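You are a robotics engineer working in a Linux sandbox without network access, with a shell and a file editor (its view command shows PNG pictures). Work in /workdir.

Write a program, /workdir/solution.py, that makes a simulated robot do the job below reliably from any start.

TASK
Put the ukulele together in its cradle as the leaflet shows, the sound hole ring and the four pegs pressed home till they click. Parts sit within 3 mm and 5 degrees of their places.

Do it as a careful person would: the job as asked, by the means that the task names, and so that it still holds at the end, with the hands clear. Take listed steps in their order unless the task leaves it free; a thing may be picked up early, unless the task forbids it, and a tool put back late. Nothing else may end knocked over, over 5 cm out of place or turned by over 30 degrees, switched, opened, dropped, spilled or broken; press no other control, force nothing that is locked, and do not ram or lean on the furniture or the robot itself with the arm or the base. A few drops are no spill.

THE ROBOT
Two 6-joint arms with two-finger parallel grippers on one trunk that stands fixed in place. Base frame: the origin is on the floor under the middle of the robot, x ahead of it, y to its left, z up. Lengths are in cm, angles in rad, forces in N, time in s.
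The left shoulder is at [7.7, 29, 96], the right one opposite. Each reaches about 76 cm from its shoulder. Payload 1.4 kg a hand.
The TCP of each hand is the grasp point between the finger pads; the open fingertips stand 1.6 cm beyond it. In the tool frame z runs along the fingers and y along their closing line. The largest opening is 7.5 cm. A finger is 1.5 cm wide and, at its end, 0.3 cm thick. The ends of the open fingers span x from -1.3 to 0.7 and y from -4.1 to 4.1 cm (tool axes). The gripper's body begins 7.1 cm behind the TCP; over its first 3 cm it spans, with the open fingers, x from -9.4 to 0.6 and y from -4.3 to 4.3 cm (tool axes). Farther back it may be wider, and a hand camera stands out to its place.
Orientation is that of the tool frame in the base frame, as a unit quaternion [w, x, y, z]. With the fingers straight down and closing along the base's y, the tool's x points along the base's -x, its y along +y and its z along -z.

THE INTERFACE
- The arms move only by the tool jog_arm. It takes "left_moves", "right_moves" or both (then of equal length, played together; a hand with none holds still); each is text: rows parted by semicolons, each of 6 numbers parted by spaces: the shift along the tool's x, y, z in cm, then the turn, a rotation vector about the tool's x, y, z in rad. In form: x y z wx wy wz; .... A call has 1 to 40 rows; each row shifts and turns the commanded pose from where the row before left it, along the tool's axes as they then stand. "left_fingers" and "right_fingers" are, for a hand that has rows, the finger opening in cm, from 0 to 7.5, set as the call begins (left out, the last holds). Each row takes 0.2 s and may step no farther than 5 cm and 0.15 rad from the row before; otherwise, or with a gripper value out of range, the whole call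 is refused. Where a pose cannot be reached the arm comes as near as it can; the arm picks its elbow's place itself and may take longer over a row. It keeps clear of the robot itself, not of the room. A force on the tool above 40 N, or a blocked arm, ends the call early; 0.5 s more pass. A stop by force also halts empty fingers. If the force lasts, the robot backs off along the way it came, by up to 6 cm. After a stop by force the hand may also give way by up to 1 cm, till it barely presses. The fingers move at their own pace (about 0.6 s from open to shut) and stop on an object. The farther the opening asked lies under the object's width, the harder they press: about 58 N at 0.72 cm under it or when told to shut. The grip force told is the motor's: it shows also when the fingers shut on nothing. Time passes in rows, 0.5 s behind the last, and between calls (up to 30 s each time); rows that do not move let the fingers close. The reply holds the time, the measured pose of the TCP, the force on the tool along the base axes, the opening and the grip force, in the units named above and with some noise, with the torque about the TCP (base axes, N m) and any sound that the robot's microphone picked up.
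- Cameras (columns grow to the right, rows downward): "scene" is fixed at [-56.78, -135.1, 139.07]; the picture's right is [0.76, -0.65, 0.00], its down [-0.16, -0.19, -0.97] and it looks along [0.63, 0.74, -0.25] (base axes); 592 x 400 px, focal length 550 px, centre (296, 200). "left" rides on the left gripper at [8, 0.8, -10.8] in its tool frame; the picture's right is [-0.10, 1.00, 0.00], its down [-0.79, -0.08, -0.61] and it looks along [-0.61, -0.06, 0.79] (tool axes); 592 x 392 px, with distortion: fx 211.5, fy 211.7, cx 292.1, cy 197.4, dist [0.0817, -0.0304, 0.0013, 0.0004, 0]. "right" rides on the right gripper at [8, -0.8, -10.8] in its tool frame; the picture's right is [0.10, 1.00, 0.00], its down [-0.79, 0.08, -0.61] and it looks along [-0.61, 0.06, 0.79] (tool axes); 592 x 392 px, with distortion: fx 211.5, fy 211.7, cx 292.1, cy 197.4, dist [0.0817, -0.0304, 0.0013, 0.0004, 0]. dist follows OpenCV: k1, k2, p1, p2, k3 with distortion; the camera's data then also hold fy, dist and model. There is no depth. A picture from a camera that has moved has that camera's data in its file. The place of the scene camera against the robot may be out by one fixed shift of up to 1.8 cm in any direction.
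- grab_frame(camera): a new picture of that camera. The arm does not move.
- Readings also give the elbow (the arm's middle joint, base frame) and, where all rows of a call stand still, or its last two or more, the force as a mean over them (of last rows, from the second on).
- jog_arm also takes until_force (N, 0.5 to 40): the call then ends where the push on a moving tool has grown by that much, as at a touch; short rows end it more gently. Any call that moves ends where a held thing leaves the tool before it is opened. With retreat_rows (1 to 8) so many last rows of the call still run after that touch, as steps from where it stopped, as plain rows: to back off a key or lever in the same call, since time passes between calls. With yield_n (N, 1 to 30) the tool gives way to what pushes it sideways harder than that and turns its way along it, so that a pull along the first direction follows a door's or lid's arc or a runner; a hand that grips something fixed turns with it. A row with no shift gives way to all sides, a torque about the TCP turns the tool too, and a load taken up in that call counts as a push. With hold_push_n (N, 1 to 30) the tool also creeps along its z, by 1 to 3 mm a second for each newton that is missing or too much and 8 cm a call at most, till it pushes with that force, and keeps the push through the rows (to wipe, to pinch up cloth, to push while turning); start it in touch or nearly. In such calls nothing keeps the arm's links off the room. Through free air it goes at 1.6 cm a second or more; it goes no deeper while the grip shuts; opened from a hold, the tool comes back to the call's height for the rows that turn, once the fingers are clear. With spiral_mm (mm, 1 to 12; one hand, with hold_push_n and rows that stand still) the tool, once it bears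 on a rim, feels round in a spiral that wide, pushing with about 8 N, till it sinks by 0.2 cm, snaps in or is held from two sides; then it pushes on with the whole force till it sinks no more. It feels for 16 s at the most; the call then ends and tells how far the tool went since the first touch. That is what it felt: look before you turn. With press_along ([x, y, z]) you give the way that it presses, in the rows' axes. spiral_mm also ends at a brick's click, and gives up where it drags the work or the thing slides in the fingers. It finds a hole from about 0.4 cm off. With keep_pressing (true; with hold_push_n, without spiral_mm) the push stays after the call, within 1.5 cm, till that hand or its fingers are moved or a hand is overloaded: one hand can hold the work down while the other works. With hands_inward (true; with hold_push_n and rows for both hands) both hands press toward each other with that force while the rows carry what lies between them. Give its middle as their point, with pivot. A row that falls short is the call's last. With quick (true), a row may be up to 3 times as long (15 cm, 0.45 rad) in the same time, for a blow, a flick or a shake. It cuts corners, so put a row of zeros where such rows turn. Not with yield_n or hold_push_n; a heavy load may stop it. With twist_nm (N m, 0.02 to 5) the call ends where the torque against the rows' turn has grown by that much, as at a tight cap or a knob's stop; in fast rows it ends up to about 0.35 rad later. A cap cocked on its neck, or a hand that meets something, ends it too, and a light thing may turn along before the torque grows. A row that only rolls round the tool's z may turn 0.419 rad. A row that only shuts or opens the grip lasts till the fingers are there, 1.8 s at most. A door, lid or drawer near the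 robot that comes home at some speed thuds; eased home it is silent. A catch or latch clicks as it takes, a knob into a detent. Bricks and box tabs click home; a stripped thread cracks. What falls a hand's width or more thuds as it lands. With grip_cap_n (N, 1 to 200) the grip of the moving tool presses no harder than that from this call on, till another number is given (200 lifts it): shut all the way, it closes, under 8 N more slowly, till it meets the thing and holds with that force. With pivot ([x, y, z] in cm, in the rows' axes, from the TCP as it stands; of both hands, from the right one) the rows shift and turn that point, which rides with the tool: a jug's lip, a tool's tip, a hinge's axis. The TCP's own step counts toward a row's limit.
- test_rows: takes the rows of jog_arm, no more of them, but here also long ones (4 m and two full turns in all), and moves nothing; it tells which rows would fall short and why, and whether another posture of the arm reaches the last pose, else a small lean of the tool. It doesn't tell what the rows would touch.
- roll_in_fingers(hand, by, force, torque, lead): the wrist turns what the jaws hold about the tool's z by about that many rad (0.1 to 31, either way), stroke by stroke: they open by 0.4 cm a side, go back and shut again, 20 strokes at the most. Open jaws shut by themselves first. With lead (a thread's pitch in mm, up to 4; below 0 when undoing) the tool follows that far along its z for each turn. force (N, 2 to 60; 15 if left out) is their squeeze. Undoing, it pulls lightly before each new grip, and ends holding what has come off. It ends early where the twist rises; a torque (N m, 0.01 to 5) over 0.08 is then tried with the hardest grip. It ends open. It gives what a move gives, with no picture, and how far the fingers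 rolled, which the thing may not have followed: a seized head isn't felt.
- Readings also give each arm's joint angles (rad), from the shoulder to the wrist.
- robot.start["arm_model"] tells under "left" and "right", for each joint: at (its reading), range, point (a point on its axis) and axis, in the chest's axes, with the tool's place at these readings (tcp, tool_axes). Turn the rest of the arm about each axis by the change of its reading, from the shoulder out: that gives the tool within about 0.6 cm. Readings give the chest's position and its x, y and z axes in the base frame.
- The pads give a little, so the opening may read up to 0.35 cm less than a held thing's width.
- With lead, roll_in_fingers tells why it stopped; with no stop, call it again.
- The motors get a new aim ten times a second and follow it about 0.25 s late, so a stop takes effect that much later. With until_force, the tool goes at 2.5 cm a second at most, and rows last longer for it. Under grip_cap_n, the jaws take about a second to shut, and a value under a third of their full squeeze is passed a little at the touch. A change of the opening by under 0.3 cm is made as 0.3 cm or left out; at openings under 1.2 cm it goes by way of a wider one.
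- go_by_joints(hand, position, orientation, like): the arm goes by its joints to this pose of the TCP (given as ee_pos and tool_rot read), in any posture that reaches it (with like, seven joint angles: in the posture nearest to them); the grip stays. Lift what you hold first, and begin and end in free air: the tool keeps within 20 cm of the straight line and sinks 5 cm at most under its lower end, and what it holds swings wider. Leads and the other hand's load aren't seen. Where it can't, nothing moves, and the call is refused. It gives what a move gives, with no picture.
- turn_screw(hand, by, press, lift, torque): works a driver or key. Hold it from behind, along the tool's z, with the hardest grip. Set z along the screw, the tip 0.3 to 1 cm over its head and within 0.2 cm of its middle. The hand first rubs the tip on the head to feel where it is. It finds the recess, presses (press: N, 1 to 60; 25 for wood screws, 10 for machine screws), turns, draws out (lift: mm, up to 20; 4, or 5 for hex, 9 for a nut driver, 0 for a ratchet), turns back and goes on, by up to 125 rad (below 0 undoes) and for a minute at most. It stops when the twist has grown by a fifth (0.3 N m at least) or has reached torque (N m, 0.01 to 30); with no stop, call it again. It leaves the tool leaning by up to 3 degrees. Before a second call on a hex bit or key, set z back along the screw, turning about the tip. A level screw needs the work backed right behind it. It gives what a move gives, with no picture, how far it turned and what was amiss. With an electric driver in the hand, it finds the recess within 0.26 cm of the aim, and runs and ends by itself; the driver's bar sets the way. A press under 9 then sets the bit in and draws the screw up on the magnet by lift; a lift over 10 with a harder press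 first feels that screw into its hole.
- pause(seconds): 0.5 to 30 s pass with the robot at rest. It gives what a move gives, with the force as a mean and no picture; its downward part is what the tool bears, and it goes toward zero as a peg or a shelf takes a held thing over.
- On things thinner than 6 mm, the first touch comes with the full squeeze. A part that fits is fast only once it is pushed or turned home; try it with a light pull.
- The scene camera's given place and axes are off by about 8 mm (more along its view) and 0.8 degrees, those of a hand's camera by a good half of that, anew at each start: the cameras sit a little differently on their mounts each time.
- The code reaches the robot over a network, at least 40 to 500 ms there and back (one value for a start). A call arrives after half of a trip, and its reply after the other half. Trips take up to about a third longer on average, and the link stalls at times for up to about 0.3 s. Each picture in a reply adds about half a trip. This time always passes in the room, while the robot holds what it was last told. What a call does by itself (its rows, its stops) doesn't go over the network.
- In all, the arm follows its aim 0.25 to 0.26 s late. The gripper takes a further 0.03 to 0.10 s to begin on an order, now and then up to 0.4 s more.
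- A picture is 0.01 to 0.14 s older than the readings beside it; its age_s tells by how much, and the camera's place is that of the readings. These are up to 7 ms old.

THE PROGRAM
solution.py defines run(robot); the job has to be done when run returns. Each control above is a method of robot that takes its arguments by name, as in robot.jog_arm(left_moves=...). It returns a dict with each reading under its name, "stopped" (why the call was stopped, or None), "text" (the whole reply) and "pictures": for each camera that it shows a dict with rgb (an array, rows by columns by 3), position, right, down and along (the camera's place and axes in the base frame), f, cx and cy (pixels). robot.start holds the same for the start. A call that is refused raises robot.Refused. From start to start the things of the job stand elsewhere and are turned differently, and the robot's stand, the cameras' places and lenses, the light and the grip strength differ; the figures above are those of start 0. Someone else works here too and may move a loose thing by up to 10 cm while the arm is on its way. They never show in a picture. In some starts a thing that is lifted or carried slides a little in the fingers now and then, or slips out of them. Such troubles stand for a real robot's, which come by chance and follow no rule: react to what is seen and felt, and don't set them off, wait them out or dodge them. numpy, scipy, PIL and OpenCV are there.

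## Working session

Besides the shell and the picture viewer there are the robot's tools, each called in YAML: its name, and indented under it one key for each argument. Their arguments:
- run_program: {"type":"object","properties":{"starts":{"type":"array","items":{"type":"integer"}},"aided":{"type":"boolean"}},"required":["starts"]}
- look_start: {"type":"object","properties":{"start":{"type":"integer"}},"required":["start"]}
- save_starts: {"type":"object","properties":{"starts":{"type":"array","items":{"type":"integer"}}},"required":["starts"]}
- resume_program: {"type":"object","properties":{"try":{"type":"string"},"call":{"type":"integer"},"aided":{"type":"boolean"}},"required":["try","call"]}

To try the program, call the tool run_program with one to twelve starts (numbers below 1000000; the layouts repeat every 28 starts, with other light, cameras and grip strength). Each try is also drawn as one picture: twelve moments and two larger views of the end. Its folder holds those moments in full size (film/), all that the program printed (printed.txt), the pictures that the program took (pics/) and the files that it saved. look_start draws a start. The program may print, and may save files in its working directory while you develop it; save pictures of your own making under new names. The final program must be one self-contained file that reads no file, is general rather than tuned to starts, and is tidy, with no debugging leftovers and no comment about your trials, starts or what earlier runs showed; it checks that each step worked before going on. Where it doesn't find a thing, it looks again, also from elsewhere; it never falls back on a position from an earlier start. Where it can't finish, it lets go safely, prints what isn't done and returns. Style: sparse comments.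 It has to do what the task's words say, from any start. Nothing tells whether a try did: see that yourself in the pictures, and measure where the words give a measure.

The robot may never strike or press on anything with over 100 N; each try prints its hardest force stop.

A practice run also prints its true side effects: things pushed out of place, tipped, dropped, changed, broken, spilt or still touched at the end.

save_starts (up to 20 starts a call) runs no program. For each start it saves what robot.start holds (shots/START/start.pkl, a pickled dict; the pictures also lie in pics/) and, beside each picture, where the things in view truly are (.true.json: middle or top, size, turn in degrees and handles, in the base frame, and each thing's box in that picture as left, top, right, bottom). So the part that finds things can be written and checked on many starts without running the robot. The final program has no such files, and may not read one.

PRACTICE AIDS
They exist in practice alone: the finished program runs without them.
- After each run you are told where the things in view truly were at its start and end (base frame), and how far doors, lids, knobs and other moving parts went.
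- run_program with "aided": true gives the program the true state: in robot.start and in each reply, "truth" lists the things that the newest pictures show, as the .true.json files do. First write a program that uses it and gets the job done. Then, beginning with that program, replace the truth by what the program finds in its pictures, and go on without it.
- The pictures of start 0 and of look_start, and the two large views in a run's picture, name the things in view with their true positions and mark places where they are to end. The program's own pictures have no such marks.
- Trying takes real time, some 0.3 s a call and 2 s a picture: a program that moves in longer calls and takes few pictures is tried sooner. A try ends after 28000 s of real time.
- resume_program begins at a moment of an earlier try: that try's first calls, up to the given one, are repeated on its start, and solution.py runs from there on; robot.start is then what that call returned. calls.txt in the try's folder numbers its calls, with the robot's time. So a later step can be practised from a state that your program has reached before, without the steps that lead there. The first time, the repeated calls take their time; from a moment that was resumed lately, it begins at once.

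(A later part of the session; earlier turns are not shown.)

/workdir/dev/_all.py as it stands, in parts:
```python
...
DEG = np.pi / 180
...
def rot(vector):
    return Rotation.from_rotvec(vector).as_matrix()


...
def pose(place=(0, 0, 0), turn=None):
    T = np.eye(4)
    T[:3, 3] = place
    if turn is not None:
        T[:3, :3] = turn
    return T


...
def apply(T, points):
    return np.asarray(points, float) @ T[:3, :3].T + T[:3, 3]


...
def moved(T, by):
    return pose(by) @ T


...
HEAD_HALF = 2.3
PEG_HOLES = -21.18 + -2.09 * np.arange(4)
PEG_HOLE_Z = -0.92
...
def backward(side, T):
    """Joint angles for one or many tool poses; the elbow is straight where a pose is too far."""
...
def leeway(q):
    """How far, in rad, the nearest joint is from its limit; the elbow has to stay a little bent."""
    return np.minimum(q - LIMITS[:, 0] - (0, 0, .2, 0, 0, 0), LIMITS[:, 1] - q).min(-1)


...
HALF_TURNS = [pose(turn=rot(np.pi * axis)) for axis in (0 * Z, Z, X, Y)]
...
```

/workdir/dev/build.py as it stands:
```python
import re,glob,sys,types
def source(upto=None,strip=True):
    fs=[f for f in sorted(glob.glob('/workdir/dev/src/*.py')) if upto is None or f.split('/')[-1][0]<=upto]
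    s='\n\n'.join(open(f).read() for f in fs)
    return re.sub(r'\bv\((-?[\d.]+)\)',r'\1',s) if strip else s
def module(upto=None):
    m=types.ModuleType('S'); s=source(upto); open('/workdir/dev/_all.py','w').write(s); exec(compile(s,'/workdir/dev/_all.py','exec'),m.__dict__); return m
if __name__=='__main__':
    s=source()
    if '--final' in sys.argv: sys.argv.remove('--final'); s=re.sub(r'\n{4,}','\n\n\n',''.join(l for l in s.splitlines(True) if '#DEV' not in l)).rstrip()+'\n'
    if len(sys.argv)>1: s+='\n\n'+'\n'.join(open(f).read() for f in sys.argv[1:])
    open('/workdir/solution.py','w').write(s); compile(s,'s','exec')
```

```bash
cd /workdir/dev; cat s.sh; for s in 2 3 5 11; do echo == $s; grep -h -E "CHECKPOINT|TROUBLE|ROUTE" ../runs/037_start$s/log.txt | cut -c1-190; done; nproc; free -g
```

```text
#!/bin/bash
# s.sh run-glob [pattern] : short summary
for d in /workdir/runs/$1; do echo == $d; cat $d/printed.txt | tail -3; sed 's/  */ /g; s/\[ /[/g; s/, /,/g' $d/log.txt | grep "${2:-^TROUBLE\|^ROUTE\|^RELEASED\|^PRESSED\|^PEG\|^ASKEW\|^HAULED\|^INSPECT\|^ !}" | cut -c1-${3:-170}; done
== 2
CHECKPOINT 1 done 0 call 26 pics 11 t 127
CHECKPOINT 2 done 0 call 86 pics 15 t 243
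CHECKPOINT 3 done 0 call 89 pics 16 t 254
ROUTE neck 0.61 left lean/tilt [-37.50   0.00] [ 0.00 -1.38  0.36] [-16.45 -32.19   2.33] True
CHECKPOINT 4 done 1 call 149 pics 23 t 346
ROUTE fretboard 1.00 right lean/tilt [-37.50   0.00] [ 0.00 -8.03  1.70] [-17.99  11.92   1.10] True
TROUBLE fill the fretboard does not go in
ROUTE fretboard 0.33 right lean/tilt [-15.00   0.00] [  0.00 -10.24   1.74] [-14.77 -18.76   0.32] True
CHECKPOINT 5 done 2 call 744 pics 39 t 1479
ROUTE nut 2.64 left lean/tilt [0.00 0.00] [-0.04  0.00  2.33] [-3.47 20.51  1.26] [-13.00  -7.00   0.00]
ROUTE nut 0.02 right lean/tilt [-7.50  0.00] [0.15 0.00 2.40] [-13.16  -6.66   0.41] True
TROUBLE fill the nut does not go in
ROUTE nut 0.17 right lean/tilt [-7.50  0.00] [-0.15  0.00  2.40] [ -9.08 -31.10   0.25] True
TROUBLE fill the nut does not go in
TROUBLE fill the nut cannot be taken
TROUBLE fill the nut cannot be taken
ROUTE nut 1.21 right lean/tilt [-45.00   0.00] [0.66 0.00 2.31] [ -8.67 -31.23  -0.02] True
CHECKPOINT 6 done 3 call 1110 pics 74 t 1924
ROUTE ring 0.14 left lean/tilt [7.50 0.00] [-0.05  0.03  1.29] [-8.93 27.92 -0.29] True
CHECKPOINT 7 done 4 call 1179 pics 81 t 2022
ROUTE bridge 2.91 left lean/tilt [-37.50   0.00] [0.00 0.57 1.74] [ -7.56 -21.64   0.49] True
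CHECKPOINT 8 done 5 call 1245 pics 88 t 2117
ROUTE saddle 1.15 left lean/tilt [-45.00   0.00] [0.66 0.00 2.16] [15.14 16.94 -0.34] True
TROUBLE fill the saddle was missed
== 3
CHECKPOINT 1 done 0 call 13 pics 5 t 86
CHECKPOINT 2 done 0 call 74 pics 9 t 194
CHECKPOINT 3 done 0 call 77 pics 10 t 203
ROUTE neck 0.85 left lean/tilt [-45.00   0.00] [ 0.00 -1.35  0.28] [-16.43 -32.12   2.26] True
CHECKPOINT 4 done 1 call 130 pics 17 t 283
ROUTE fretboard 0.90 right lean/tilt [-30.00   0.00] [ 0.00 -7.89  1.74] [-17.98  11.90   1.06] True
TROUBLE fill the fretboard does not go in
ROUTE fretboard 0.28 right lean/tilt [-7.50  0.00] [  0.00 -10.18   1.71] [-10.88 -16.11   0.33] True
CHECKPOINT 5 done 2 call 710 pics 33 t 1305
ROUTE nut 2.63 left lean/tilt [0.00 0.00] [-0.04  0.00  2.33] [-3.46 20.57  1.31] [-13.00  -4.00   0.00]
ROUTE nut 0.02 right lean/tilt [-7.50  0.00] [0.15 0.00 2.40] [-13.13  -3.91   0.57] True
TROUBLE fill the nut does not go in
ROUTE nut 0.07 right lean/tilt [-15.00   0.00] [-0.17  0.00  2.43] [ -8.90 -25.16   0.22] True
TROUBLE fill the nut does not go in
ROUTE nut 1.17 right lean/tilt [7.50 0.00] [ 0.00 -0.01  2.07] [ -9.03 -25.03   0.28] True
TROUBLE fill the nut does not go in
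ROUTE nut 1.37 right lean/tilt [-22.50   0.00] [-0.24  0.00  2.45] [ -8.95 -25.11   0.27] True
CHECKPOINT 6 done 3 call 1133 pics 72 t 1805
ROUTE ring 0.17 left lean/tilt [-22.50   0.00] [-0.25 -0.43  1.34] [-1.66 27.94 -0.19] True
CHECKPOINT 7 done 4 call 1215 pics 79 t 1913
ROUTE bridge 1.68 left lean/tilt [-45.00   0.00] [-2.26  0.00  1.66] [ -9.80 -32.44   0.48] True
CHECKPOINT 8 done 5 call 1266 pics 86 t 1983
TROUBLE fill the saddle cannot be taken
TROUBLE fill the saddle cannot be taken
== 5
CHECKPOINT 1 done 0 call 56 pics 24 t 205
CHECKPOINT 2 done 0 call 124 pics 28 t 337
CHECKPOINT 3 done 0 call 124 pics 28 t 337
ROUTE neck 0.17 left lean/tilt [-22.50   0.00] [ 0.00 -1.51  0.42] [-16.46 -32.23   2.31] True
CHECKPOINT 4 done 1 call 190 pics 37 t 420
ROUTE fretboard 0.78 left lean/tilt [22.50  0.00] [ 0.00 -4.88  1.76] [-18.05  11.91   1.10] True
CHECKPOINT 5 done 2 call 265 pics 44 t 536
ROUTE nut 0.46 left lean/tilt [-37.50   0.00] [-0.50  0.00  2.39] [-3.50 20.46  1.29] True
TROUBLE fill the nut does not go in
ROUTE nut 0.22 right lean/tilt [-15.00   0.00] [0.17 0.00 2.43] [ -9.00 -30.84   0.03] True
TROUBLE fill the nut does not go in
ROUTE nut 0.60 right lean/tilt [-15.00   0.00] [-0.17  0.00  2.43] [ -8.97 -28.04   0.44] True
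TROUBLE fill the nut was missed
ROUTE nut 1.59 right lean/tilt [-15.00   0.00] [0.17 0.00 2.43] [ -8.68 -28.12   0.41] True
TROUBLE fill a picture does not match the scene
ROUTE nut 1.59 right lean/tilt [-15.00   0.00] [0.17 0.00 2.43] [ -8.68 -28.12   0.41] True
TROUBLE fill a picture does not match the scene
ROUTE nut 1.60 right lean/tilt [-30.00   0.00] [ 0.00 -0.50  2.10] [ -8.68 -28.12   0.41] True
TROUBLE fill the nut does not go in
== 11
CHECKPOINT 1 done 0 call 19 pics 7 t 104
ROUTE neck 5.98 right lean/tilt [7.50 0.00] [ 0.00 -4.19  0.37] [-20.97 -16.12   0.85] [ -9.00 -13.96   4.43]
TROUBLE bring_near a pose is out of reach of the right arm
TROUBLE bring_near a pose is out of reach of the right arm
CHECKPOINT 2 done 0 call 133 pics 15 t 312
CHECKPOINT 3 done 0 call 133 pics 15 t 312
ROUTE neck 0.55 left lean/tilt [-30.00   0.00] [ 0.00 -2.43  0.40] [ -9.03 -27.77   1.40] True
CHECKPOINT 4 done 1 call 196 pics 22 t 386
ROUTE fretboard 1.13 left lean/tilt [-30.00   0.00] [ 0.00 -7.11  1.74] [-17.97  11.93   1.05] True
CHECKPOINT 5 done 2 call 274 pics 29 t 489
ROUTE nut 1.18 left lean/tilt [-52.50   0.00] [-0.76  0.00  2.22] [-3.12 20.50  1.24] True
TROUBLE fill the nut does not go in
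ROUTE nut 0.03 right lean/tilt [-7.50  0.00] [-0.15  0.00  2.40] [-15.30 -15.91   0.61] True
TROUBLE fill the nut does not go in
ROUTE nut 0.82 right lean/tilt [-45.00   0.00] [-0.66  0.00  2.31] [ -8.97 -25.02   0.31] True
CHECKPOINT 6 done 3 call 561 pics 54 t 821
ROUTE ring 0.03 left lean/tilt [-7.50  0.00] [ 0.00 -0.27  1.29] [-10.86  20.49   0.49] True
CHECKPOINT 7 done 4 call 633 pics 61 t 903
ROUTE bridge 3.32 right lean/tilt [-37.50   0.00] [-0.57  0.00  1.74] [ -6.10 -29.84   0.48] [-13.00 -24.98   0.00]
ROUTE bridge 0.03 left lean/tilt [-7.50  0.00] [-0.21  0.00  1.75] [-13.04 -24.97   0.48] True
CHECKPOINT 8 done 5 call 732 pics 73 t 1023
ROUTE saddle 0.07 left lean/tilt [-15.00   0.00] [0.25 0.00 2.28] [-1.07 17.77  0.54] True
CHECKPOINT 9 done 6 call 787 pics 80 t 1086
ROUTE peg 0.07 right lean/tilt [-15.00   0.00] [-6.61  0.00  1.30] [ -6.53 -48.01   1.61] True
CHECKPOINT 10 done 7 call 888 pics 87 t 1278
ROUTE peg 0.00 right lean/tilt [0.00 0.00] [-6.43  0.00  1.20] [ -2.35 -48.01   1.61] True
CHECKPOINT 11 done 8 call 1005 pics 94 t 1489
ROUTE peg 0.60 right lean/tilt [-30.00   0.00] [-5.80  0.00  1.30] [  1.69 -47.95   1.63] True
TROUBLE fill the right arm was stopped: stopped in row 2 (right hand): the arm was blocked; the commanded pose is now the measured one
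ROUTE peg 1.67 right lean/tilt [-22.50   0.00] [-5.89  0.00  1.32] [  2.83 -35.28   4.62] True
ROUTE peg 2.72 right lean/tilt [-22.50   0.00] [-5.89  0.00  1.32] [  2.55 -35.41   4.95] True
ROUTE peg 3.92 right lean/tilt [-22.50   0.00] [-5.89  0.00  1.32] [  2.48 -35.42   5.04] True
ROUTE peg 4.97 right lean/tilt [-22.50   0.00] [-5.89  0.00  1.32] [  2.28 -35.46   5.07] True
ROUTE peg 6.17 right lean/tilt [-22.50   0.00] [-5.89  0.00  1.32] [  2.39 -35.47   5.19] True
ROUTE peg 7.37 right lean/tilt [-22.50   0.00] [-5.89  0.00  1.32] [  2.37 -35.49   5.16] True
TROUBLE fill the peg is not home
2
               total        used        free      shared  buff/cache   available
Mem:               3           0           3           0           0           3
Swap:              0           0           0
```

```bash
cd /workdir/dev; cat src/c_vision.py src/e_find.py
```

```text
# ---------------------------------------------------------------- seeing

def tones(rgb):
    r, g, b = np.moveaxis(np.maximum(rgb, 0) + 6, -1, 0)
    return np.stack([np.log(r + g + b), (r - b) / (r + b), (r - g) / (r + g)], -1)


def unlikeness(rgb):
    """For each material, how little each pixel looks like it."""
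    rgb = cv2.GaussianBlur(rgb, (0, 0), .6)
    blue = rgb[(tones(rgb)[..., 1] < -.08) & (rgb.sum(2) > 120)]
    gain = COLOURS[FELT] / np.median(blue, 0) if len(blue) > 3000 else 1
    seen, known = tones(rgb * gain).astype(np.float32), tones(.9 * COLOURS).astype(np.float32)
    width = np.float32([.3, .06, .035]) + np.float32([0, .25, .25]) * abs(known)
    width[FELT, 0], width[WOOD, 0], width[BONE, 0] = .5, .45, .2
    return np.array([np.minimum((((seen - k) / w) ** 2).sum(2), 9) for k, w in zip(known, width)])


class Thing:
    """A shape at a pose in the world or, while it rides with a hand, in that hand's tool frame."""

    def __init__(self, name, shape, T=None, riding=False, mute=False):
        self.name, self.shape, self.riding, self.mute = name, shape, riding, mute
        self.T = np.eye(4) if T is None else T
        self.cov, self.riders = None, []

    def move_to(self, T):
        for rider in self.riders:
            rider.move_to(T @ inv(self.T) @ rider.T)
        self.T = T

    def group(self):
        return [self] + [thing for rider in self.riders for thing in rider.group()]


def hand_things(opening, riding=True):
    fingers = [Thing('finger', FINGERS[s], pose(s * opening / 2 * Y), riding, mute=riding) for s in (-1, 1)]
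    return fingers + [Thing('palm', PALM, None, riding, mute=True)]


class View:
    """A picture, with the pose of the tool in the world and of the camera on the tool."""

    def __init__(self, picture, T, mount):
        self.rgb = picture['rgb'].astype(np.float32)
        self.f = np.array([picture['f'], picture.get('fy', picture['f'])])
        self.centre = np.array([picture['cx'], picture['cy']])
        self.dist = picture.get('dist', np.zeros(5))
        self.T, self.mount, self.cov, self.cost = T, mount, None, unlikeness(self.rgb)

    def move_to(self, T):
        self.T = T

    def frame(self, thing):
        """From the thing's axes to the camera's."""
        return inv(self.mount if thing.riding else self.T @ self.mount) @ thing.T

    def range_of(self, thing):
        """Distance to the nearest point of a thing that is in the picture."""
        p = apply(self.frame(thing), thing.shape.points)
        return norm(p[(p[:, 2] > 1) & self.within(p[:, :2] / np.maximum(p[:, 2:], 1))]).min(initial=999)

    def pixels(self, u):
        k1, k2, p1, p2, k3 = self.dist
        x, y = u[..., 0], u[..., 1]
        r = np.minimum(x * x + y * y, 3.2)
        bent = np.stack([x * k + 2 * p1 * x * y + p2 * (r + 2 * x * x), y * k + p1 * (r + 2 * y * y) + 2 * p2 * x * y], -1)
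        return bent * self.f + self.centre

    def within(self, u, margin=3):
        p = self.pixels(u)
        return ((p > margin) & (p < np.array(self.rgb.shape[1::-1]) - 1 - margin)).all(-1)

    def colours(self, u):
        return cv2.remap(self.rgb, self.pixels(u).astype(np.float32), None, cv2.INTER_CUBIC, borderMode=cv2.BORDER_REPLICATE)

    def cast(self, things, u):
        """Depth, thing number, material and expected colour along rays of the camera."""
        rays = np.c_[u, np.ones(len(u))]
        depth, owner = np.full(len(u), np.inf), np.full(len(u), -1)
        material, upward = np.full(len(u), ROOM), np.ones(len(u))
        up = (self.T @ self.mount)[2, :3]
        for k, thing in enumerate(things):
            F = self.frame(thing)
            d, face = thing.shape.cast(inv(F)[:3, 3], rays @ F[:3, :3])
            hit = d < depth
            depth[hit], owner[hit], material[hit] = d[hit], k, thing.shape.materials[face[hit]]
            upward[hit] = thing.shape.normals[face[hit]] @ F[:3, :3].T @ up
        return depth, owner, material, COLOURS[material] * (.56 + .44 * np.maximum(upward, -.3))[:, None]

    def outline(self, things, spacing=3., only=None, fine=True):
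        """Points on the edges that should show, with the step in colour expected across each."""
        found = []
        for k, thing in enumerate(things):
            if thing.mute or (only is not None and thing not in only):
                continue
            F, edges = self.frame(thing), thing.shape.edges
            facing = (edges[:, 2:] * (inv(F)[:3, 3] - edges[:, :1])).sum(2) > 0
            index = np.flatnonzero(np.where(thing.shape.sharp, facing.any(1), facing[:, 0] != facing[:, 1])[:None if fine else thing.shape.bold])
            a, b = apply(F, edges[index, 0]), apply(F, edges[index, 1])
            pieces = np.ceil(norm(b - a) / 2).astype(int)
            e = np.repeat(np.arange(len(a)), pieces)
            start = (np.arange(len(e)) - np.repeat(np.cumsum(pieces) - pieces, pieces)) / pieces[e]
            p = a[e] + start[:, None] * (b - a)[e]
            q = p + (b - a)[e] / pieces[e, None]
            length = norm(p[:, :2] / np.maximum(p[:, 2:], 1) - q[:, :2] / np.maximum(q[:, 2:], 1)) * self.f[0]
            length *= (np.minimum(p[:, 2], q[:, 2]) > 2) & (norm(p[:, :2] + q[:, :2]) < 1.9 * (p[:, 2] + q[:, 2]))
            total = np.r_[0, np.cumsum(length)]
            at = np.arange(spacing / 2, total[-1], spacing * (2 if norm(thing.shape.high - thing.shape.low) > 60 else 1))
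            i = np.searchsorted(total, at) - 1
            share = start[i] + (at - total[i]) / length[i] / pieces[e[i]]
            e = e[i]
            found.append(np.c_[np.full(len(e), k), index[e], share, a[e] + share[:, None] * (b - a)[e], (b - a)[e]])
        found = np.concatenate(found) if found else np.zeros((0, 9))
        found = found[self.within(found[:, 3:5] / found[:, 5:6])]
        owner, point, along = found[:, 0].astype(int), found[:, 3:6], found[:, 6:]
        u = point[:, :2] / point[:, 2:]
        across = unit((along[:, :2] - u * along[:, 2:])[:, ::-1] * (1, -1))
        offset = across * .15 / self.f[0]
        depth, hit, material, colour = (v.reshape(2, len(u), *v.shape[1:]) for v in self.cast(things, np.r_[u - offset, u + offset]))
        change, ahead = colour[1] - colour[0], point[:, 2] - depth
        keep = (ahead.max(0) < .02 * point[:, 2]) & ((hit == owner) & (ahead > -.04 * point[:, 2])).any(0) & (norm(change) > 24)
        trust = np.where(material[0] == material[1], .4, 1.) * np.where((material == ROOM).any(0), .4, 1.)
        return dict(owner=owner[keep], edge=found[keep, 1].astype(int), share=found[keep, 2], point=point[keep], u=u[keep],
                    across=across[keep], change=change[keep], trust=trust[keep])

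    def profiles(self, line, reach):
        """How well the picture shows the expected step, at half pixels across each edge point."""
        s = np.arange(-reach - 1, reach + 1.25, .5)
        u = line['u'][:, None] + s[:, None] * line['across'][:, None] / self.f[0]
        side = line['across'][:, None, ::-1] * (1, -1) * .8 / self.f[0]
        colour = (self.colours(u - side) + self.colours(u) + self.colours(u + side)) / 3
        slope = (colour[:, 4:] - colour[:, :-4]) / 2
        size = norm(line['change'])[:, None]
        alike = np.maximum((slope * line['change'][:, None]).sum(2) / size, 0)
        return s[2:-2], alike / size * 6 * (alike / (norm(slope) + 1e-6)) ** 2 * self.within(u[:, 2:-2], 1)

    def matches(self, line, reach):
        """Offsets and strengths of the likeliest places of each edge point."""
        s, response = self.profiles(line, reach)
        before, here, after = response[:, :-2], response[:, 1:-1], response[:, 2:]
        peak = (here > before) & (here >= after) & (here > .15)
        place = s[1:-1] + .25 * (before - after) / np.minimum(before - 2 * here + after, -1e-6)
        best = np.argsort(-here * peak, 1)[:, :4]
        strength = np.minimum(np.take_along_axis(here * peak, best, 1), 1.2) ** 1.5
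        return np.where(strength > 0, np.take_along_axis(place, best, 1), 0), strength

    def slopes(self, things, line, point, free):
        """Pixels across each edge point for a unit of each free pose's shift and turn."""
        u = point[:, :2] / point[:, 2:]
        g = np.c_[line['across'], -(line['across'] * u).sum(1)] * self.f[0] / point[:, 2:]
        riding = np.array([t.riding for t in things])[line['owner']]
        blocks = []
        for body in free:
            F = inv(self.mount) if body is self else self.frame(body)
            local = g @ F[:3, :3]
            acts = -1. * ~riding if body is self else np.array([t in body.group() for t in things])[line['owner']]
            blocks.append(np.c_[local, np.cross(apply(inv(F), point), local)] * acts[:, None])
        return np.concatenate(blocks, 1)

    def fit(self, things, free, reaches=(6, 3), only=None, spacing=3.):
        """Moves the free poses (things, and the view itself) till the edges lie on the picture's.

        Returns for each thing the share of its edge points that the picture bears out, and their number.
        """
        prior = [body.T for body in free]
        firmness = np.zeros((6 * len(free), 6 * len(free)))
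        for k, body in enumerate(free):
            firmness[6 * k:6 * k + 6, 6 * k:6 * k + 6] = np.linalg.inv(body.cov)
        for reach in reaches:
            line = self.outline(things, spacing * (1.6 if reach > 8 else 1), only, reach < 4)
            if len(line['u']) < 6:
                return {thing: (0., 0) for thing in things}
            place, strength = self.matches(line, reach)
            J = self.slopes(things, line, line['point'], free)
            off = np.concatenate([gap(T, body.T) for T, body in zip(prior, free)])
            d = np.zeros(len(off))
            for width in np.r_[np.geomspace(reach / 2, max(reach / 8, .7), 6), max(reach / 8, .7)]:
                rest = place - (J @ d)[:, None]
                w = strength * np.exp(-.5 * (rest / width) ** 2)
                w *= line['trust'][:, None] / (w.sum(1, keepdims=True) + .25) / (1 + width ** 2 / 2)
                H = (J.T * w.sum(1)) @ J + firmness
                d = np.linalg.solve(H, J.T @ (w * place).sum(1) - firmness @ off)
            for k, body in enumerate(free):
                body.move_to(body.T @ step(d[6 * k:6 * k + 6]))
        cov = np.linalg.inv(H)
        for k, body in enumerate(free):
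            body.cov = cov[6 * k:6 * k + 6, 6 * k:6 * k + 6]
        met = ((abs(place - (J @ d)[:, None]) < 1.2) & (strength > .12)).any(1) * line['trust']
        count = np.bincount(line['owner'], line['trust'], len(things))
        share = np.bincount(line['owner'], met, len(things)) / np.maximum(count, 1e-6)
        return dict(zip(things, zip(share, count)))
# ---------------------------------------------------------------- finding

def rays_of(view, stride):
    height, width = view.rgb.shape[:2]
    pixels = np.stack(np.meshgrid(np.arange(0, width, stride), np.arange(0, height, stride)), -1).astype(float)
    camera = np.array([[view.f[0], 0, view.centre[0]], [0, view.f[1], view.centre[1]], [0, 0, 1]])
    return cv2.undistortPoints(pixels.reshape(-1, 1, 2), camera, np.array(view.dist, float)).reshape(pixels.shape)


def sampled(view, image, points):
    """The image's values where points in the camera's axes show; zero outside."""
    u = points[..., :2] / np.maximum(points[..., 2:], .1)
    return cv2.remap(image.astype(np.float32), view.pixels(u).astype(np.float32), None, cv2.INTER_LINEAR)


def align_by_colour(view, hand, seed):
    """Brings a view that is far off near enough for the edges to take over."""
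    cost, u = view.cost[:, ::8, ::8], rays_of(view, 8).reshape(-1, 2)
    rays = np.c_[u, np.ones(len(u))].astype(np.float32)
    chosen = np.isinf(view.cast(hand, u)[0]) & (unit(rays) @ (view.T @ view.mount)[2, :3] < -.3) & (cost.min(0) < 8).ravel()
    material, rays = cost.argmin(0).ravel()[chosen], rays[chosen]
    on_felt = np.select([material == FELT, np.isin(material, (WOOD, DARK))], [1, -.05], -.4)
    on_body = np.select([material == FELT, material == WOOD], [-1, .6], 0)
    random, cov = np.random.default_rng(seed), view.cov
    for blur in np.geomspace(2, .3, 12):
        guesses = random.multivariate_normal(np.zeros(6), cov, 500)
        cameras = np.array([view.T @ step(guess) @ view.mount for guess in guesses], np.float32)
        way = np.moveaxis(cameras[:, :3, :3] @ rays.T, 1, 0)
        origin = cameras[:, :3, 3].T[..., None]
        (x, y), top = (origin[:2] + way[:2] * (z - origin[2]) / np.minimum(way[2], -.01) for z in (0, TOP))
        board = np.minimum(16 - abs(x + 6.5), 40 - abs(y + 14))
        body = np.max([r - np.hypot(p[0], p[1] - middle) for p in ((x, y), top) for middle, r in ((4.6, 7.5), (-6.3, 5.8))], 0)
        score = np.clip(board / blur, -1, 1) @ on_felt + np.clip(body / blur, -1, 1) @ on_body
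        best = guesses[np.argsort(-score)[:30]]
        view.T, cov = view.T @ step(best.mean(0)), np.cov(best.T) + .15 * cov


def agreement(result, things):
    count = sum(result[t][1] for t in things)
    return sum(result[t][0] * result[t][1] for t in things) / max(count, 1e-6), count


def unexplained(view, things, thin):
    """For each material, how much each pixel speaks for something of it that is not among the things.

    Thin parts are told by their contrast with the surroundings, which holds in the hand's shadow too.
    """
    u = rays_of(view, 2)
    _, owner, material, _ = view.cast(things, u.reshape(-1, 2))
    full = lambda image: cv2.resize(image.reshape(u.shape[:2]).astype(np.uint8), view.rgb.shape[1::-1], interpolation=cv2.INTER_NEAREST)
    grown = lambda mask, size: cv2.dilate(full(mask), np.ones((size, size), np.uint8)) > 0
    if thin:
        light = np.uint8(np.log(cv2.GaussianBlur(view.rgb.sum(2), (0, 0), .5) + 18) * 38)
        contrast = (light.astype(np.float32) - cv2.medianBlur(light, 19)) / 38
        bare = ~grown(~np.array([t.name in ('board', 'table', 'body') for t in things] + [False])[owner], 4)
        return {BONE: np.clip(10 * contrast - .5, -2, 4) * bare, BLACK: np.clip(-7 * contrast - .5, -2, 4) * bare}
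    known = np.full(view.rgb.shape[:2], 6, np.float32)
    for m in np.unique(material):
        known = np.where(grown(material == m, 3), np.minimum(known, view.cost[m]), known)
    return np.clip(known - view.cost, -3, 4) * ~full(np.isin(material, (HAND, ROOM))).astype(bool)


def template(shape, turn):
    """Points and materials of a lying part's upper faces, and points round it."""
    corners = shape.edges[:, 0] @ turn.T
    low, high = corners.min(0), corners.max(0)
    grid = np.stack(np.meshgrid(*[np.arange(low[k] - 1.25, high[k] + 1.3, .1) for k in (0, 1)]), -1)
    rays = np.c_[grid.reshape(-1, 2), np.full(grid[..., 0].size, -300.)]
    depth, face = shape.cast(300 * turn[2], rays @ turn)
    inside = np.isfinite(depth)
    away = cv2.distanceTransform((~inside).reshape(grid.shape[:2]).astype(np.uint8), cv2.DIST_L2, 3).ravel()
    random = np.random.default_rng(0)
    top, around = (random.choice(np.flatnonzero(m), n) for m, n in ((inside, 110), ((away > 7) & (away < 11), 50)))
    materials = shape.materials[face[top]]
    return (np.c_[rays[top, :2], 300 * (1 - depth[top]) - low[2]], materials,
            np.c_[rays[around, :2], np.full(50, (high[2] - low[2]) / 2)], np.bincount(materials).argmax(), -low[2])


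def kept_out(points, table):
    x, y = np.moveaxis((points - table[:2, 3]) @ table[:2, :2], -1, 0)
    return (x > 17.5) | np.any([(x0 < x) & (x < x1) & (y0 < y) & (y < y1) for x0, x1, y0, y1, _ in KEEP_OUT], 0)


def candidates(view, evidence, shape, turn, floor, allowed, count):
    """The likeliest poses of a part that lies at some height, turned any way about the vertical."""
    cell, pad = .2, 160
    top, materials, around, main, rise = template(shape, turn)
    plan = np.stack(np.meshgrid(np.arange(-34, 32, cell), np.arange(-64, 42, cell), indexing='ij'), -1)
    to_camera, maps = inv(view.T @ view.mount), {}
    keys = [(m, z, 1) for m, z in zip(materials, np.round(2 * top[:, 2] - .4) / 2)] + [(main, z, -1) for z in around[:, 2]]
    for m, z, sign in set(keys):
        seen = sampled(view, evidence[m], apply(to_camera, np.dstack([plan, np.full(plan.shape[:2], floor + z)])))
        maps[m, z, sign] = np.pad(seen / len(top) if sign > 0 else -.7 * np.maximum(seen, 0) / len(around), pad)
    size = norm(shape.high - shape.low)
    yaws, stride = np.arange(0, 360, 3 if size > 15 else 10) * DEG, 2 if size > 5 else 1
    score = np.zeros((len(yaws), *plan[::stride, ::stride].shape[:2]), np.float32)
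    for total, yaw in zip(score, yaws):
        for key, (i, j) in zip(keys, np.round(np.r_[top, around] @ rot(yaw * Z)[:2].T / cell).astype(int) + pad):
            total += maps[key][i:i + plan.shape[0]:stride, j:j + plan.shape[1]:stride]
    score *= allowed(plan[::stride, ::stride])
    for _ in range(count):
        k, i, j = np.unravel_index(score.argmax(), score.shape)
        if score[k, i, j] < .3:
            return
        yield pose((*plan[stride * i, stride * j], floor + rise), rot(yaws[k] * Z) @ turn)
        score[np.cos(yaws - yaws[k]) > 0, max(i - 5, 0):i + 6, max(j - 5, 0):j + 6] = 0


def presence(view, things, part):
    """About 1 if the picture has the colours of the part and 0 if those behind it; and the share of it in view."""
    corners = apply(view.frame(part), part.shape.edges[:, 0])
    u = np.clip(corners[:, :2] / np.maximum(corners[:, 2:], 1), -1.8, 1.8)
    grid = np.stack(np.meshgrid(*np.linspace(u.min(0) - .035, u.max(0) + .035, 80).T), -1)
    u, inside = grid.reshape(-1, 2), view.within(grid, 1).ravel()
    front, covered, _, colour = view.cast([part], u)
    back, _, material, behind = view.cast([t for t in things if t is not part], u)
    shown, seen = inside & (front < back + .05) & (covered == 0), view.colours(grid).reshape(-1, 3).clip(0)
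    around = inside & (covered < 0) & ~np.isin(material, (HAND, ROOM, DARK))
    if shown.sum() < 5 or around.sum() < 20:
        return 0., 0.
    gain = np.median((seen[around] + 5) / (behind[around] + 5), 0)
    gain = np.sqrt(gain * gain.mean())
    wanted, found = (np.log((c + 25) / (behind[shown] + 25)) for c in (colour[shown], seen[shown] / gain))
    return (wanted * found).sum() / ((wanted ** 2).sum() + .01), shown.sum() / (covered == 0).sum()
```

```bash
cd /workdir/dev; awk '/^CHECKPOINT 10/{f=1} f' ../runs/037_start11/log.txt | sed 's/  */ /g; s/\[ /[/g; s/, /,/g' | grep -v "^ snap\|^travel\|^ adv\|^look" | cut -c1-200 | head -110
```

```text
CHECKPOINT 10 done 7 call 888 pics 87 t 1278
ROUTE peg 0.00 right lean/tilt [0.00 0.00] [-6.43 0.00 1.20] [-2.35 -48.01 1.61] True
gripped peg 1.90 1.85 [-0.01 0.22 0.06 -0.40 -0.01 -0.09]
 held [0.04 -0.10 0.04 0.05 -0.10 -0.57] [-2.75 -47.80 4.06] [-0.04 1.23] T[50.2,-15.4,79.6] y-90.0 t90 T[51.8,-8.5,78.7] y-89.0 t0
touch left 1.24 [0.35 -0.20 -0.91]
 press l 3.05 0.02 [0.20 -0.01 0.00] [-0.14 -0.56 -0.25] T[51.8,-8.5,78.7] y-89.0 t0
 press l 6.01 -0.06 [0.23 0.01 0.00] [-0.17 -0.81 -0.26] T[51.8,-8.5,78.7] y-89.0 t0
 press l 8.94 -0.14 [0.16 -0.01 0.00] [-0.19 -0.81 -0.26] T[51.8,-8.5,78.7] y-89.0 t0
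 press l 11.86 -0.23 [0.11 -0.01 0.00] [-0.24 -0.75 -0.36] T[51.8,-8.5,78.6] y-89.0 t0
 held [0.02 0.04 0.03 0.03 -0.10 0.40] [-7.19 -37.76 4.93] [0.66 -0.05] T[44.1,-19.9,79.9] y-89.0 t91 T[51.8,-8.5,78.6] y-89.0 t0
 held [0.01 0.01 0.03 0.03 -0.11 0.15] [-6.74 -37.47 4.90] [-0.55 0.07] T[44.5,-19.6,79.8] y-90.0 t90 T[51.8,-8.5,78.6] y-89.0 t0
 held [-0.00 0.07 0.00 -0.04 -0.03 0.42] [-3.52 -37.47 4.77] [-2.03 0.07] T[47.8,-19.6,79.6] y-90.0 t88 T[52.0,-8.6,78.7] y-89.0 t0
insert peg 0 0 2.72 [-0.00 0.04 -0.10] [-2.72 0.07 -0.00 1.62] T[47.8,-19.6,79.6] y-90.0 t88 T[52.0,-8.6,78.7] y-89.0 t0
wobble 0 -0.15 2.55 [-0.00 -0.03 -0.15] T[47.8,-19.7,79.6] y-89.0 t89 T[52.0,-8.6,78.6] y-89.0 t0
wobble 0 0.10 2.51 [-0.00 -0.03 -0.13] T[47.8,-19.7,79.6] y-89.0 t89 T[52.0,-8.6,78.6] y-89.0 t0
wobble 0.15 -0.05 2.43 [-0.00 0.05 -0.18] T[47.9,-19.6,79.6] y-89.0 t89 T[52.0,-8.6,78.6] y-89.0 t0
wobble -0.15 -0.05 1.87 [-0.00 0.02 -0.21] T[50.5,-15.4,79.5] y-89.0 t90 T[52.0,-8.6,78.7] y-89.0 t0
 press r 0.73 1.94 [-0.00 0.02 -0.03] [0.29 0.64 0.00] T[50.5,-15.4,79.5] y-89.0 t90 T[52.0,-8.6,78.7] y-89.0 t0
 press r 1.26 1.85 [0.00 -0.03 0.01] [0.13 0.34 0.07] T[50.5,-15.4,79.5] y-89.0 t90 T[52.0,-8.6,78.7] y-89.0 t0
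 press r 1.86 1.82 [0.00 -0.03 0.03] [0.09 0.46 0.01] T[50.5,-15.4,79.5] y-89.0 t90 T[52.0,-8.6,78.7] y-89.0 t0
 press r 2.40 1.75 [0.00 -0.03 0.03] [0.09 0.42 0.00] T[50.5,-15.4,79.5] y-89.0 t90 T[52.0,-8.6,78.7] y-89.0 t0
 press r 3.01 1.73 [0.00 -0.05 -0.00] [0.13 0.41 0.01] T[50.5,-15.4,79.5] y-89.0 t90 T[52.0,-8.6,78.7] y-89.0 t0
 press r 3.58 1.67 [0.00 -0.05 0.03] [0.10 0.33 -0.03] T[50.5,-15.4,79.5] y-89.0 t90 T[52.0,-8.6,78.7] y-89.0 t0
 press r 4.19 1.65 [0.00 -0.06 0.02] [0.12 0.39 -0.01] T[50.5,-15.4,79.5] y-89.0 t90 T[52.0,-8.6,78.7] y-89.0 t0
 press r 4.77 1.60 [0.00 -0.07 0.01] [0.06 0.38 -0.01] T[50.5,-15.4,79.5] y-89.0 t90 T[52.0,-8.6,78.7] y-89.0 t0
 press r 5.36 1.56 [0.00 -0.07 0.01] [0.11 0.36 -0.04] T[50.5,-15.4,79.5] y-89.0 t90 T[52.0,-8.6,78.7] y-89.0 t0
 press r 5.93 1.51 [0.00 -0.04 0.03] [0.25 0.25 0.06] T[50.5,-15.4,79.5] y-89.0 t90 T[52.0,-8.6,78.7] y-89.0 t0
 press r 6.52 1.47 [0.00 -0.06 0.03] [0.11 0.39 0.06] T[50.5,-15.4,79.5] y-89.0 t90 T[52.0,-8.6,78.7] y-89.0 t0
 press r 7.07 1.40 [0.00 -0.04 0.07] [0.11 0.49 0.16] T[50.5,-15.4,79.6] y-89.0 t90 T[52.0,-8.6,78.7] y-89.0 t0
 press r 7.62 1.33 [0.00 -0.04 0.08] [0.08 0.56 0.15] T[50.5,-15.4,79.6] y-89.0 t90 T[52.0,-8.6,78.7] y-89.0 t0
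 press r 8.22 1.29 [0.00 -0.04 0.09] [0.11 0.44 0.42] T[50.5,-15.4,79.6] y-89.0 t90 T[52.0,-8.6,78.7] y-89.0 t0
 press r 8.84 1.28 [0.00 -0.07 0.05] [0.09 0.48 0.39] T[50.5,-15.4,79.6] y-89.0 t90 T[52.0,-8.6,78.7] y-89.0 t0
 press r 9.42 1.23 [0.00 -0.07 0.07] [0.21 0.39 0.35] T[50.5,-15.4,79.6] y-89.0 t90 T[52.0,-8.6,78.7] y-89.0 t0
 press r 9.35 0.68 [0.00 -0.06 0.11] [0.52 -0.79 0.32] T[50.5,-15.4,79.6] y-89.0 t90 T[52.0,-8.6,78.7] y-89.0 t0
 press r 9.51 0.30 [0.00 -0.06 0.13] [0.52 -0.73 0.33] T[50.5,-15.4,79.6] y-89.0 t90 T[52.1,-8.6,78.7] y-89.0 t0
 press r 9.71 -0.05 [0.00 -0.04 0.15] [0.42 -0.83 0.38] T[50.6,-15.4,79.6] y-89.0 t90 T[52.1,-8.6,78.7] y-89.0 t0
 ! heard: snap
 press r 9.69 -0.57 [0.00 -0.08 0.18] [0.36 -0.57 0.33] T[50.6,-15.4,79.6] y-89.0 t90 T[52.1,-8.6,78.7] y-89.0 t0
PEG True T[50.5,-15.4,79.5] y-89.0 t90 T[52.0,-8.6,78.7] y-89.0 t0
RELEASED peg True T[50.5,-15.4,79.6] y-89.0 t90 T[52.0,-8.6,78.7] y-89.0 t0
CHECKPOINT 11 done 8 call 1005 pics 94 t 1489
ROUTE peg 0.60 right lean/tilt [-30.00 0.00] [-5.80 0.00 1.30] [1.69 -47.95 1.63] True
gripped peg 1.90 1.78 [-0.13 0.08 -0.15 0.03 -0.05 0.18]
 held [-0.03 0.01 0.09 -0.03 -0.13 0.09] [1.57 -47.99 4.31] [-0.28 0.56] T[50.5,-15.4,79.6] y-89.0 t90 T[52.0,-8.6,78.7] y-89.0 t0
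touch left 1.22 [0.35 -0.20 -0.91]
 press l 3.21 0.03 [0.14 -0.17 0.00] [-0.43 -0.99 -0.21] T[52.0,-8.6,78.7] y-89.0 t0
 press l 6.07 -0.13 [0.09 -0.10 0.00] [-0.42 -0.91 -0.36] T[52.0,-8.6,78.7] y-89.0 t0
 press l 9.18 -0.17 [0.05 -0.15 0.00] [-0.62 -1.06 -0.43] T[52.0,-8.6,78.6] y-89.0 t0
 held [-0.00 0.01 0.02 0.04 0.14 0.05] [8.05 -34.94 4.69] [-0.61 0.17] T[59.5,-17.2,79.6] y92.0 t91 T[52.0,-8.6,78.6] y-89.0 t0
 held [0.01 0.00 0.00 0.04 0.12 0.02] [8.52 -35.22 5.09] [-1.07 -0.04] T[59.9,-17.5,80.0] y91.0 t90 T[52.0,-8.6,78.7] y-89.0 t0
 held [0.02 -0.00 -0.03 0.00 0.31 -0.09] [5.19 -35.15 4.59] [-0.33 0.01] T[50.4,-15.5,79.5] y-89.0 t90 T[52.0,-8.6,78.6] y-89.0 t0
insert peg 0 0 3.04 [-0.00 0.03 -0.12] [-3.04 -0.04 -0.08 0.63] T[50.4,-15.5,79.5] y-89.0 t90 T[52.0,-8.6,78.6] y-89.0 t0
wobble 0 -0.15 3.00 [-0.00 0.09 -0.21] T[50.4,-15.5,79.5] y-89.0 t90 T[52.0,-8.6,78.6] y-89.0 t0
wobble 0 0.10 1.88 [-0.00 0.02 -0.07] T[50.1,-15.5,79.5] y-90.0 t90 T[51.8,-8.6,78.7] y-90.0 t0
 press r 0.77 1.95 [-0.00 0.01 -0.04] [-0.22 -0.40 -0.22] T[50.1,-15.5,79.5] y-90.0 t90 T[51.8,-8.6,78.6] y-90.0 t0
 press r 1.39 1.91 [-0.00 0.04 -0.09] [-0.09 -0.50 -0.15] T[50.1,-15.5,79.5] y-90.0 t90 T[51.8,-8.6,78.6] y-90.0 t0
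 press r 1.96 1.84 [-0.00 0.05 -0.10] [-0.04 -0.31 -0.10] T[50.1,-15.5,79.5] y-90.0 t90 T[51.8,-8.6,78.6] y-90.0 t0
 press r 2.59 1.80 [-0.00 0.06 -0.09] [0.01 -0.36 -0.14] T[50.1,-15.5,79.5] y-90.0 t90 T[51.8,-8.6,78.6] y-90.0 t0
 press r 3.20 1.76 [-0.00 0.06 -0.08] [0.05 -0.50 -0.13] T[50.1,-15.5,79.5] y-90.0 t90 T[51.7,-8.6,78.6] y-90.0 t0
 press r 3.81 1.71 [-0.00 0.05 -0.06] [0.05 -0.41 -0.06] T[50.0,-15.5,79.5] y-90.0 t90 T[51.7,-8.6,78.6] y-90.0 t0
 press r 4.34 1.60 [-0.00 0.06 -0.10] [0.06 -0.40 -0.02] T[50.0,-15.5,79.5] y-90.0 t90 T[51.7,-8.6,78.6] y-90.0 t0
 press r 4.88 1.51 [-0.00 0.07 -0.10] [0.01 -0.23 -0.04] T[50.0,-15.5,79.5] y-90.0 t90 T[51.7,-8.6,78.6] y-90.0 t0
 press r 5.25 1.28 [-0.00 0.07 -0.12] [0.11 0.04 -0.34] T[49.8,-15.4,79.5] y-91.0 t90 T[51.6,-8.6,78.6] y-91.0 t0
 press r 5.78 1.17 [-0.00 0.08 -0.13] [0.28 -0.31 -0.49] T[49.7,-15.4,79.5] y-91.0 t90 T[51.5,-8.6,78.6] y-91.0 t0
 press r 6.35 1.10 [-0.00 0.10 -0.11] [0.10 -0.33 -0.63] T[49.7,-15.4,79.5] y-91.0 t90 T[51.5,-8.6,78.6] y-91.0 t0
 press r 6.79 0.93 [-0.00 0.08 -0.12] [0.09 -0.27 -0.60] T[49.5,-15.4,79.5] y-91.0 t90 T[51.4,-8.6,78.6] y-91.0 t0
 press r 7.32 0.82 [-0.00 0.10 -0.11] [0.15 -0.00 -0.85] T[49.4,-15.4,79.5] y-92.0 t90 T[51.3,-8.6,78.6] y-92.0 t0
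 press r 7.79 0.67 [-0.00 0.11 -0.10] [0.19 0.02 -1.13] T[49.3,-15.3,79.5] y-92.0 t90 T[51.2,-8.6,78.6] y-92.0 t0
 press r 8.29 0.55 [-0.00 0.10 -0.13] [0.31 -0.23 -1.22] T[49.2,-15.3,79.5] y-92.0 t90 T[51.1,-8.6,78.6] y-92.0 t0
 press r 8.58 0.26 [-0.00 0.11 -0.08] [0.33 0.11 -1.45] T[49.0,-15.3,79.5] y-93.0 t90 T[51.0,-8.5,78.6] y-93.0 t0
 press r 9.17 0.21 [-0.00 0.11 -0.16] [0.46 -0.33 -1.43] T[48.9,-15.3,79.5] y-93.0 t90 T[50.9,-8.5,78.7] y-93.0 t0
 press r 9.81 0.20 [-0.00 0.12 -0.15] [0.42 -0.33 -1.43] T[48.9,-15.3,79.5] y-93.0 t90 T[50.9,-8.5,78.7] y-93.0 t0
 press r 10.44 0.17 [-0.00 0.12 -0.16] [0.43 -0.39 -1.42] T[54.1,-17.6,79.6] y89.0 t90 T[50.9,-8.5,78.7] y-93.0 t0
 press r 11.07 0.14 [-0.00 0.13 -0.16] [0.42 -0.43 -1.39] T[54.1,-17.6,79.6] y89.0 t90 T[50.9,-8.5,78.7] y-93.0 t0
 press r 11.69 0.11 [-0.00 0.11 -0.17] [0.40 -0.45 -1.34] T[48.7,-19.5,79.6] y-93.0 t90 T[50.9,-8.5,78.7] y-93.0 t0
PEG False T[54.3,-17.6,79.6] y88.0 t89 T[51.0,-8.5,78.7] y-93.0 t0
 held [-0.01 -0.06 0.04 -0.02 -0.13 -0.49] [3.01 -35.33 4.69] [-1.21 -0.64] T[54.3,-17.6,79.6] y88.0 t89 T[51.0,-8.5,78.7] y-93.0 t0
 press r 0.74 2.25 [-0.00 -0.02 -0.07] [0.68 -2.79 0.45] T[54.3,-17.6,79.6] y88.0 t89 T[51.0,-8.5,78.6] y-93.0 t0
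 press r 1.37 2.22 [-0.00 -0.01 -0.13] [0.76 -2.86 0.48] T[54.3,-17.6,79.6] y88.0 t89 T[51.0,-8.5,78.6] y-92.0 t0
 press r 2.02 2.21 [-0.00 -0.01 -0.12] [0.76 -2.84 0.48] T[54.3,-17.6,79.6] y88.0 t89 T[51.0,-8.5,78.6] y-92.0 t0
 press r 2.65 2.17 [-0.00 -0.01 -0.15] [0.72 -2.75 0.50] T[54.3,-17.6,79.6] y88.0 t89 T[51.0,-8.5,78.6] y-92.0 t0
 press r 3.30 2.16 [-0.00 -0.02 -0.15] [0.68 -2.77 0.49] T[54.3,-17.6,79.6] y88.0 t89 T[51.0,-8.5,78.6] y-93.0 t0
 press r 3.89 2.10 [-0.00 -0.01 -0.17] [0.65 -2.66 0.52] T[54.3,-17.6,79.6] y88.0 t89 T[51.0,-8.5,78.6] y-93.0 t0
 press r 4.49 2.04 [-0.00 -0.02 -0.18] [0.63 -2.56 0.53] T[54.3,-17.6,79.6] y88.0 t89 T[51.0,-8.5,78.6] y-93.0 t0
 press r 5.01 1.93 [-0.00 -0.03 -0.18] [0.58 -2.46 0.56] T[54.3,-17.6,79.6] y88.0 t89 T[51.0,-8.5,78.6] y-93.0 t0
 press r 5.60 1.87 [-0.00 -0.01 -0.16] [0.70 -2.66 0.48] T[54.2,-17.6,79.6] y88.0 t89 T[51.0,-8.5,78.6] y-93.0 t0
 press r 6.20 1.82 [-0.00 -0.02 -0.24] [0.75 -2.85 0.48] T[54.2,-17.6,79.6] y88.0 t89 T[51.0,-8.5,78.6] y-93.0 t0
 press r 6.82 1.78 [-0.00 -0.04 -0.24] [0.72 -2.77 0.48] T[54.2,-17.6,79.6] y88.0 t89 T[50.9,-8.5,78.7] y-93.0 t0
 press r 7.43 1.73 [-0.00 -0.04 -0.25] [0.78 -2.88 0.43] T[54.2,-17.6,79.6] y88.0 t89 T[50.9,-8.5,78.7] y-93.0 t0
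 press r 8.07 1.71 [-0.00 -0.05 -0.26] [0.78 -2.88 0.44] T[48.9,-15.3,79.6] y-93.0 t90 T[50.9,-8.5,78.7] y-93.0 t0
 press r 8.71 1.69 [-0.00 -0.05 -0.26] [0.68 -2.83 0.42] T[48.9,-15.3,79.6] y-93.0 t90 T[50.9,-8.5,78.7] y-93.0 t0
 press r 9.37 1.68 [-0.00 -0.03 -0.27] [0.71 -2.88 0.44] T[48.9,-15.3,79.6] y-93.0 t90 T[50.9,-8.5,78.7] y-93.0 t0
 press r 9.99 1.64 [-0.00 -0.02 -0.28] [0.79 -2.87 0.49] T[48.7,-19.5,79.6] y-93.0 t90 T[50.9,-8.5,78.7] y-93.0 t0
 press r 10.62 1.61 [-0.00 -0.02 -0.31] [0.83 -2.99 0.50] T[48.9,-15.3,79.6] y-93.0 t90 T[50.9,-8.5,78.7] y-93.0 t0
 press r 11.27 1.60 [-0.00 -0.03 -0.32] [0.82 -2.96 0.50] T[48.9,-15.3,79.6] y-93.0 t90 T[50.9,-8.5,78.7] y-93.0 t0
 ! stopped in row 2 (right hand): the arm was blocked; the commanded pose is now the measured one
TROUBLE fill the right arm was stopped: stopped in row 2 (right hand): the arm was blocked; the commanded pose is now the measured one
ROUTE peg 1.67 right lean/tilt [-22.50 0.00] [-5.89 0.00 1.32] [2.83 -35.28 4.62] True
gripped peg 1.90 1.78 [-0.07 0.00 0.07 -0.11 -0.20 0.12]
touch left 1.21 [0.35 -0.20 -0.91]
 press l 3.24 0.05 [0.29 -0.14 0.00] [-0.41 -0.83 -0.32] T[50.9,-8.6,78.7] y-92.0 t0
 press l 6.27 -0.04 [0.25 -0.11 0.00] [-0.45 -0.90 -0.32] T[50.9,-8.6,78.7] y-92.0 t0
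 press l 9.33 -0.12 [0.20 -0.08 0.00] [-0.37 -0.75 -0.32] T[50.9,-8.6,78.7] y-92.0 t0
 press r 0.61 2.08 [-0.00 -0.01 0.02] [0.94 0.45 0.64] T[49.0,-15.3,79.5] y-92.0 t90 T[50.9,-8.6,78.7] y-92.0 t0
 press r 1.17 2.01 [-0.00 -0.02 -0.06] [0.96 0.44 0.66] T[54.2,-17.6,79.5] y89.0 t89 T[50.9,-8.6,78.6] y-92.0 t0
 press r 1.78 1.97 [-0.00 -0.02 -0.03] [0.98 0.34 0.66] T[54.2,-17.6,79.5] y89.0 t89 T[50.9,-8.6,78.6] y-92.0 t0
 press r 2.38 1.94 [-0.00 -0.01 0.01] [1.00 0.41 0.56] T[48.9,-15.3,79.5] y-92.0 t90 T[50.9,-8.6,78.6] y-92.0 t0
 press r 3.00 1.92 [-0.00 -0.02 0.06] [0.99 0.44 0.56] T[54.2,-17.6,79.6] y89.0 t89 T[50.9,-8.6,78.6] y-92.0 t0
 press r 3.58 1.86 [-0.00 -0.05 0.07] [0.92 0.28 0.54] T[54.2,-17.6,79.6] y89.0 t89 T[50.9,-8.6,78.7] y-92.0 t0
 press r 4.13 1.78 [-0.00 -0.04 0.04] [0.97 0.48 0.58] T[54.2,-17.6,79.6] y89.0 t89 T[50.9,-8.6,78.7] y-92.0 t0
```

```bash
cd /workdir/dev; cat > t21.py <<'E'
import build,numpy as np
S=build.module('g'); globals().update(vars(S))
def poses(Tseat,left,alpha):
    out=[]
    for sgn in (1,-1):
        for lean in range(-45,46,5):
            y=sgn*X; B=np.array([np.cross(Z,y),y,-Z]).T
            R=rot(-alpha*DEG*Y)@B@rot(lean*DEG*Y)
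            w=min(7.5,4.03+left+1)
            tip=np.array([-3.27+.5,0,0])-.35*R[:,2]
            T=pose(tip-R@(0,sgn*w/2,1.49),R)
            out.append((sgn,lean,Tseat@T))
    return out
for xh in (54,52,50,48,46):
  for dy in (-10,0,10):
    row=[]
    for k in (0,2,1,3):
        Ts=pose((xh,13+dy-12,74.9+5.6))@pose((0,PEG_HOLES[k],PEG_HOLE_Z))@HALF_TURNS[k%2]@pose((4.38-HEAD_HALF)*X)
        best=max((min(leeway(backward(side,moved(T,h*Z))) for h in (0,3)),side,sgn,lean) for side in (1,-1) for sgn,lean,T in poses(Ts,2.2,6))
        row.append('%.2f %s %d %d'%best)
    print(xh,dy,row)
T=poses(np.eye(4),2.2,6)[9][2]; print(apply(T,[(0,3.6,1.49),(0,-3.6,1.49)]))
E
python t21.py
```

```text
54 -10 ['0.66 -1 -1 10', '0.68 -1 -1 25', '-0.20 1 -1 15', '-0.20 1 -1 15']
54 0 ['0.71 -1 -1 -15', '0.68 -1 1 30', '-0.20 1 -1 15', '-0.20 1 -1 15']
54 10 ['0.84 -1 -1 -30', '0.79 -1 -1 -25', '-0.20 1 1 45', '-0.20 1 1 40']
52 -10 ['0.70 -1 -1 15', '0.70 -1 1 0', '-0.20 1 -1 15', '-0.20 1 -1 15']
52 0 ['0.74 -1 -1 -10', '0.71 -1 1 35', '-0.20 1 -1 15', '-0.20 1 -1 15']
52 10 ['0.85 -1 -1 -35', '0.80 -1 -1 -20', '0.30 -1 -1 45', '0.18 -1 -1 45']
50 -10 ['0.73 -1 1 15', '0.75 -1 -1 30', '0.08 -1 1 5', '0.14 -1 1 25']
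50 0 ['0.77 -1 -1 -10', '0.75 -1 1 35', '0.17 -1 -1 25', '0.10 -1 -1 10']
50 10 ['0.85 -1 -1 -40', '0.83 -1 -1 -20', '0.44 -1 -1 45', '0.33 -1 -1 45']
48 -10 ['0.75 -1 -1 20', '0.77 -1 1 5', '0.21 -1 1 5', '0.26 -1 1 25']
48 0 ['0.79 -1 -1 -5', '0.77 -1 1 35', '0.28 -1 -1 25', '0.22 -1 -1 10']
48 10 ['0.86 -1 -1 -40', '0.83 -1 -1 -25', '0.48 -1 1 -45', '0.42 -1 -1 45']
46 -10 ['0.78 -1 -1 20', '0.79 -1 -1 35', '0.30 -1 1 5', '0.35 -1 1 25']
46 0 ['0.81 -1 -1 -5', '0.79 -1 1 40', '0.37 -1 -1 25', '0.31 -1 -1 10']
46 10 ['0.85 -1 -1 -40', '0.83 -1 -1 -25', '0.57 -1 1 -45', '0.50 -1 -1 45']
[[-2.82150279  0.          0.34651474]
 [-9.98206044  0.         -0.4060902 ]]
```

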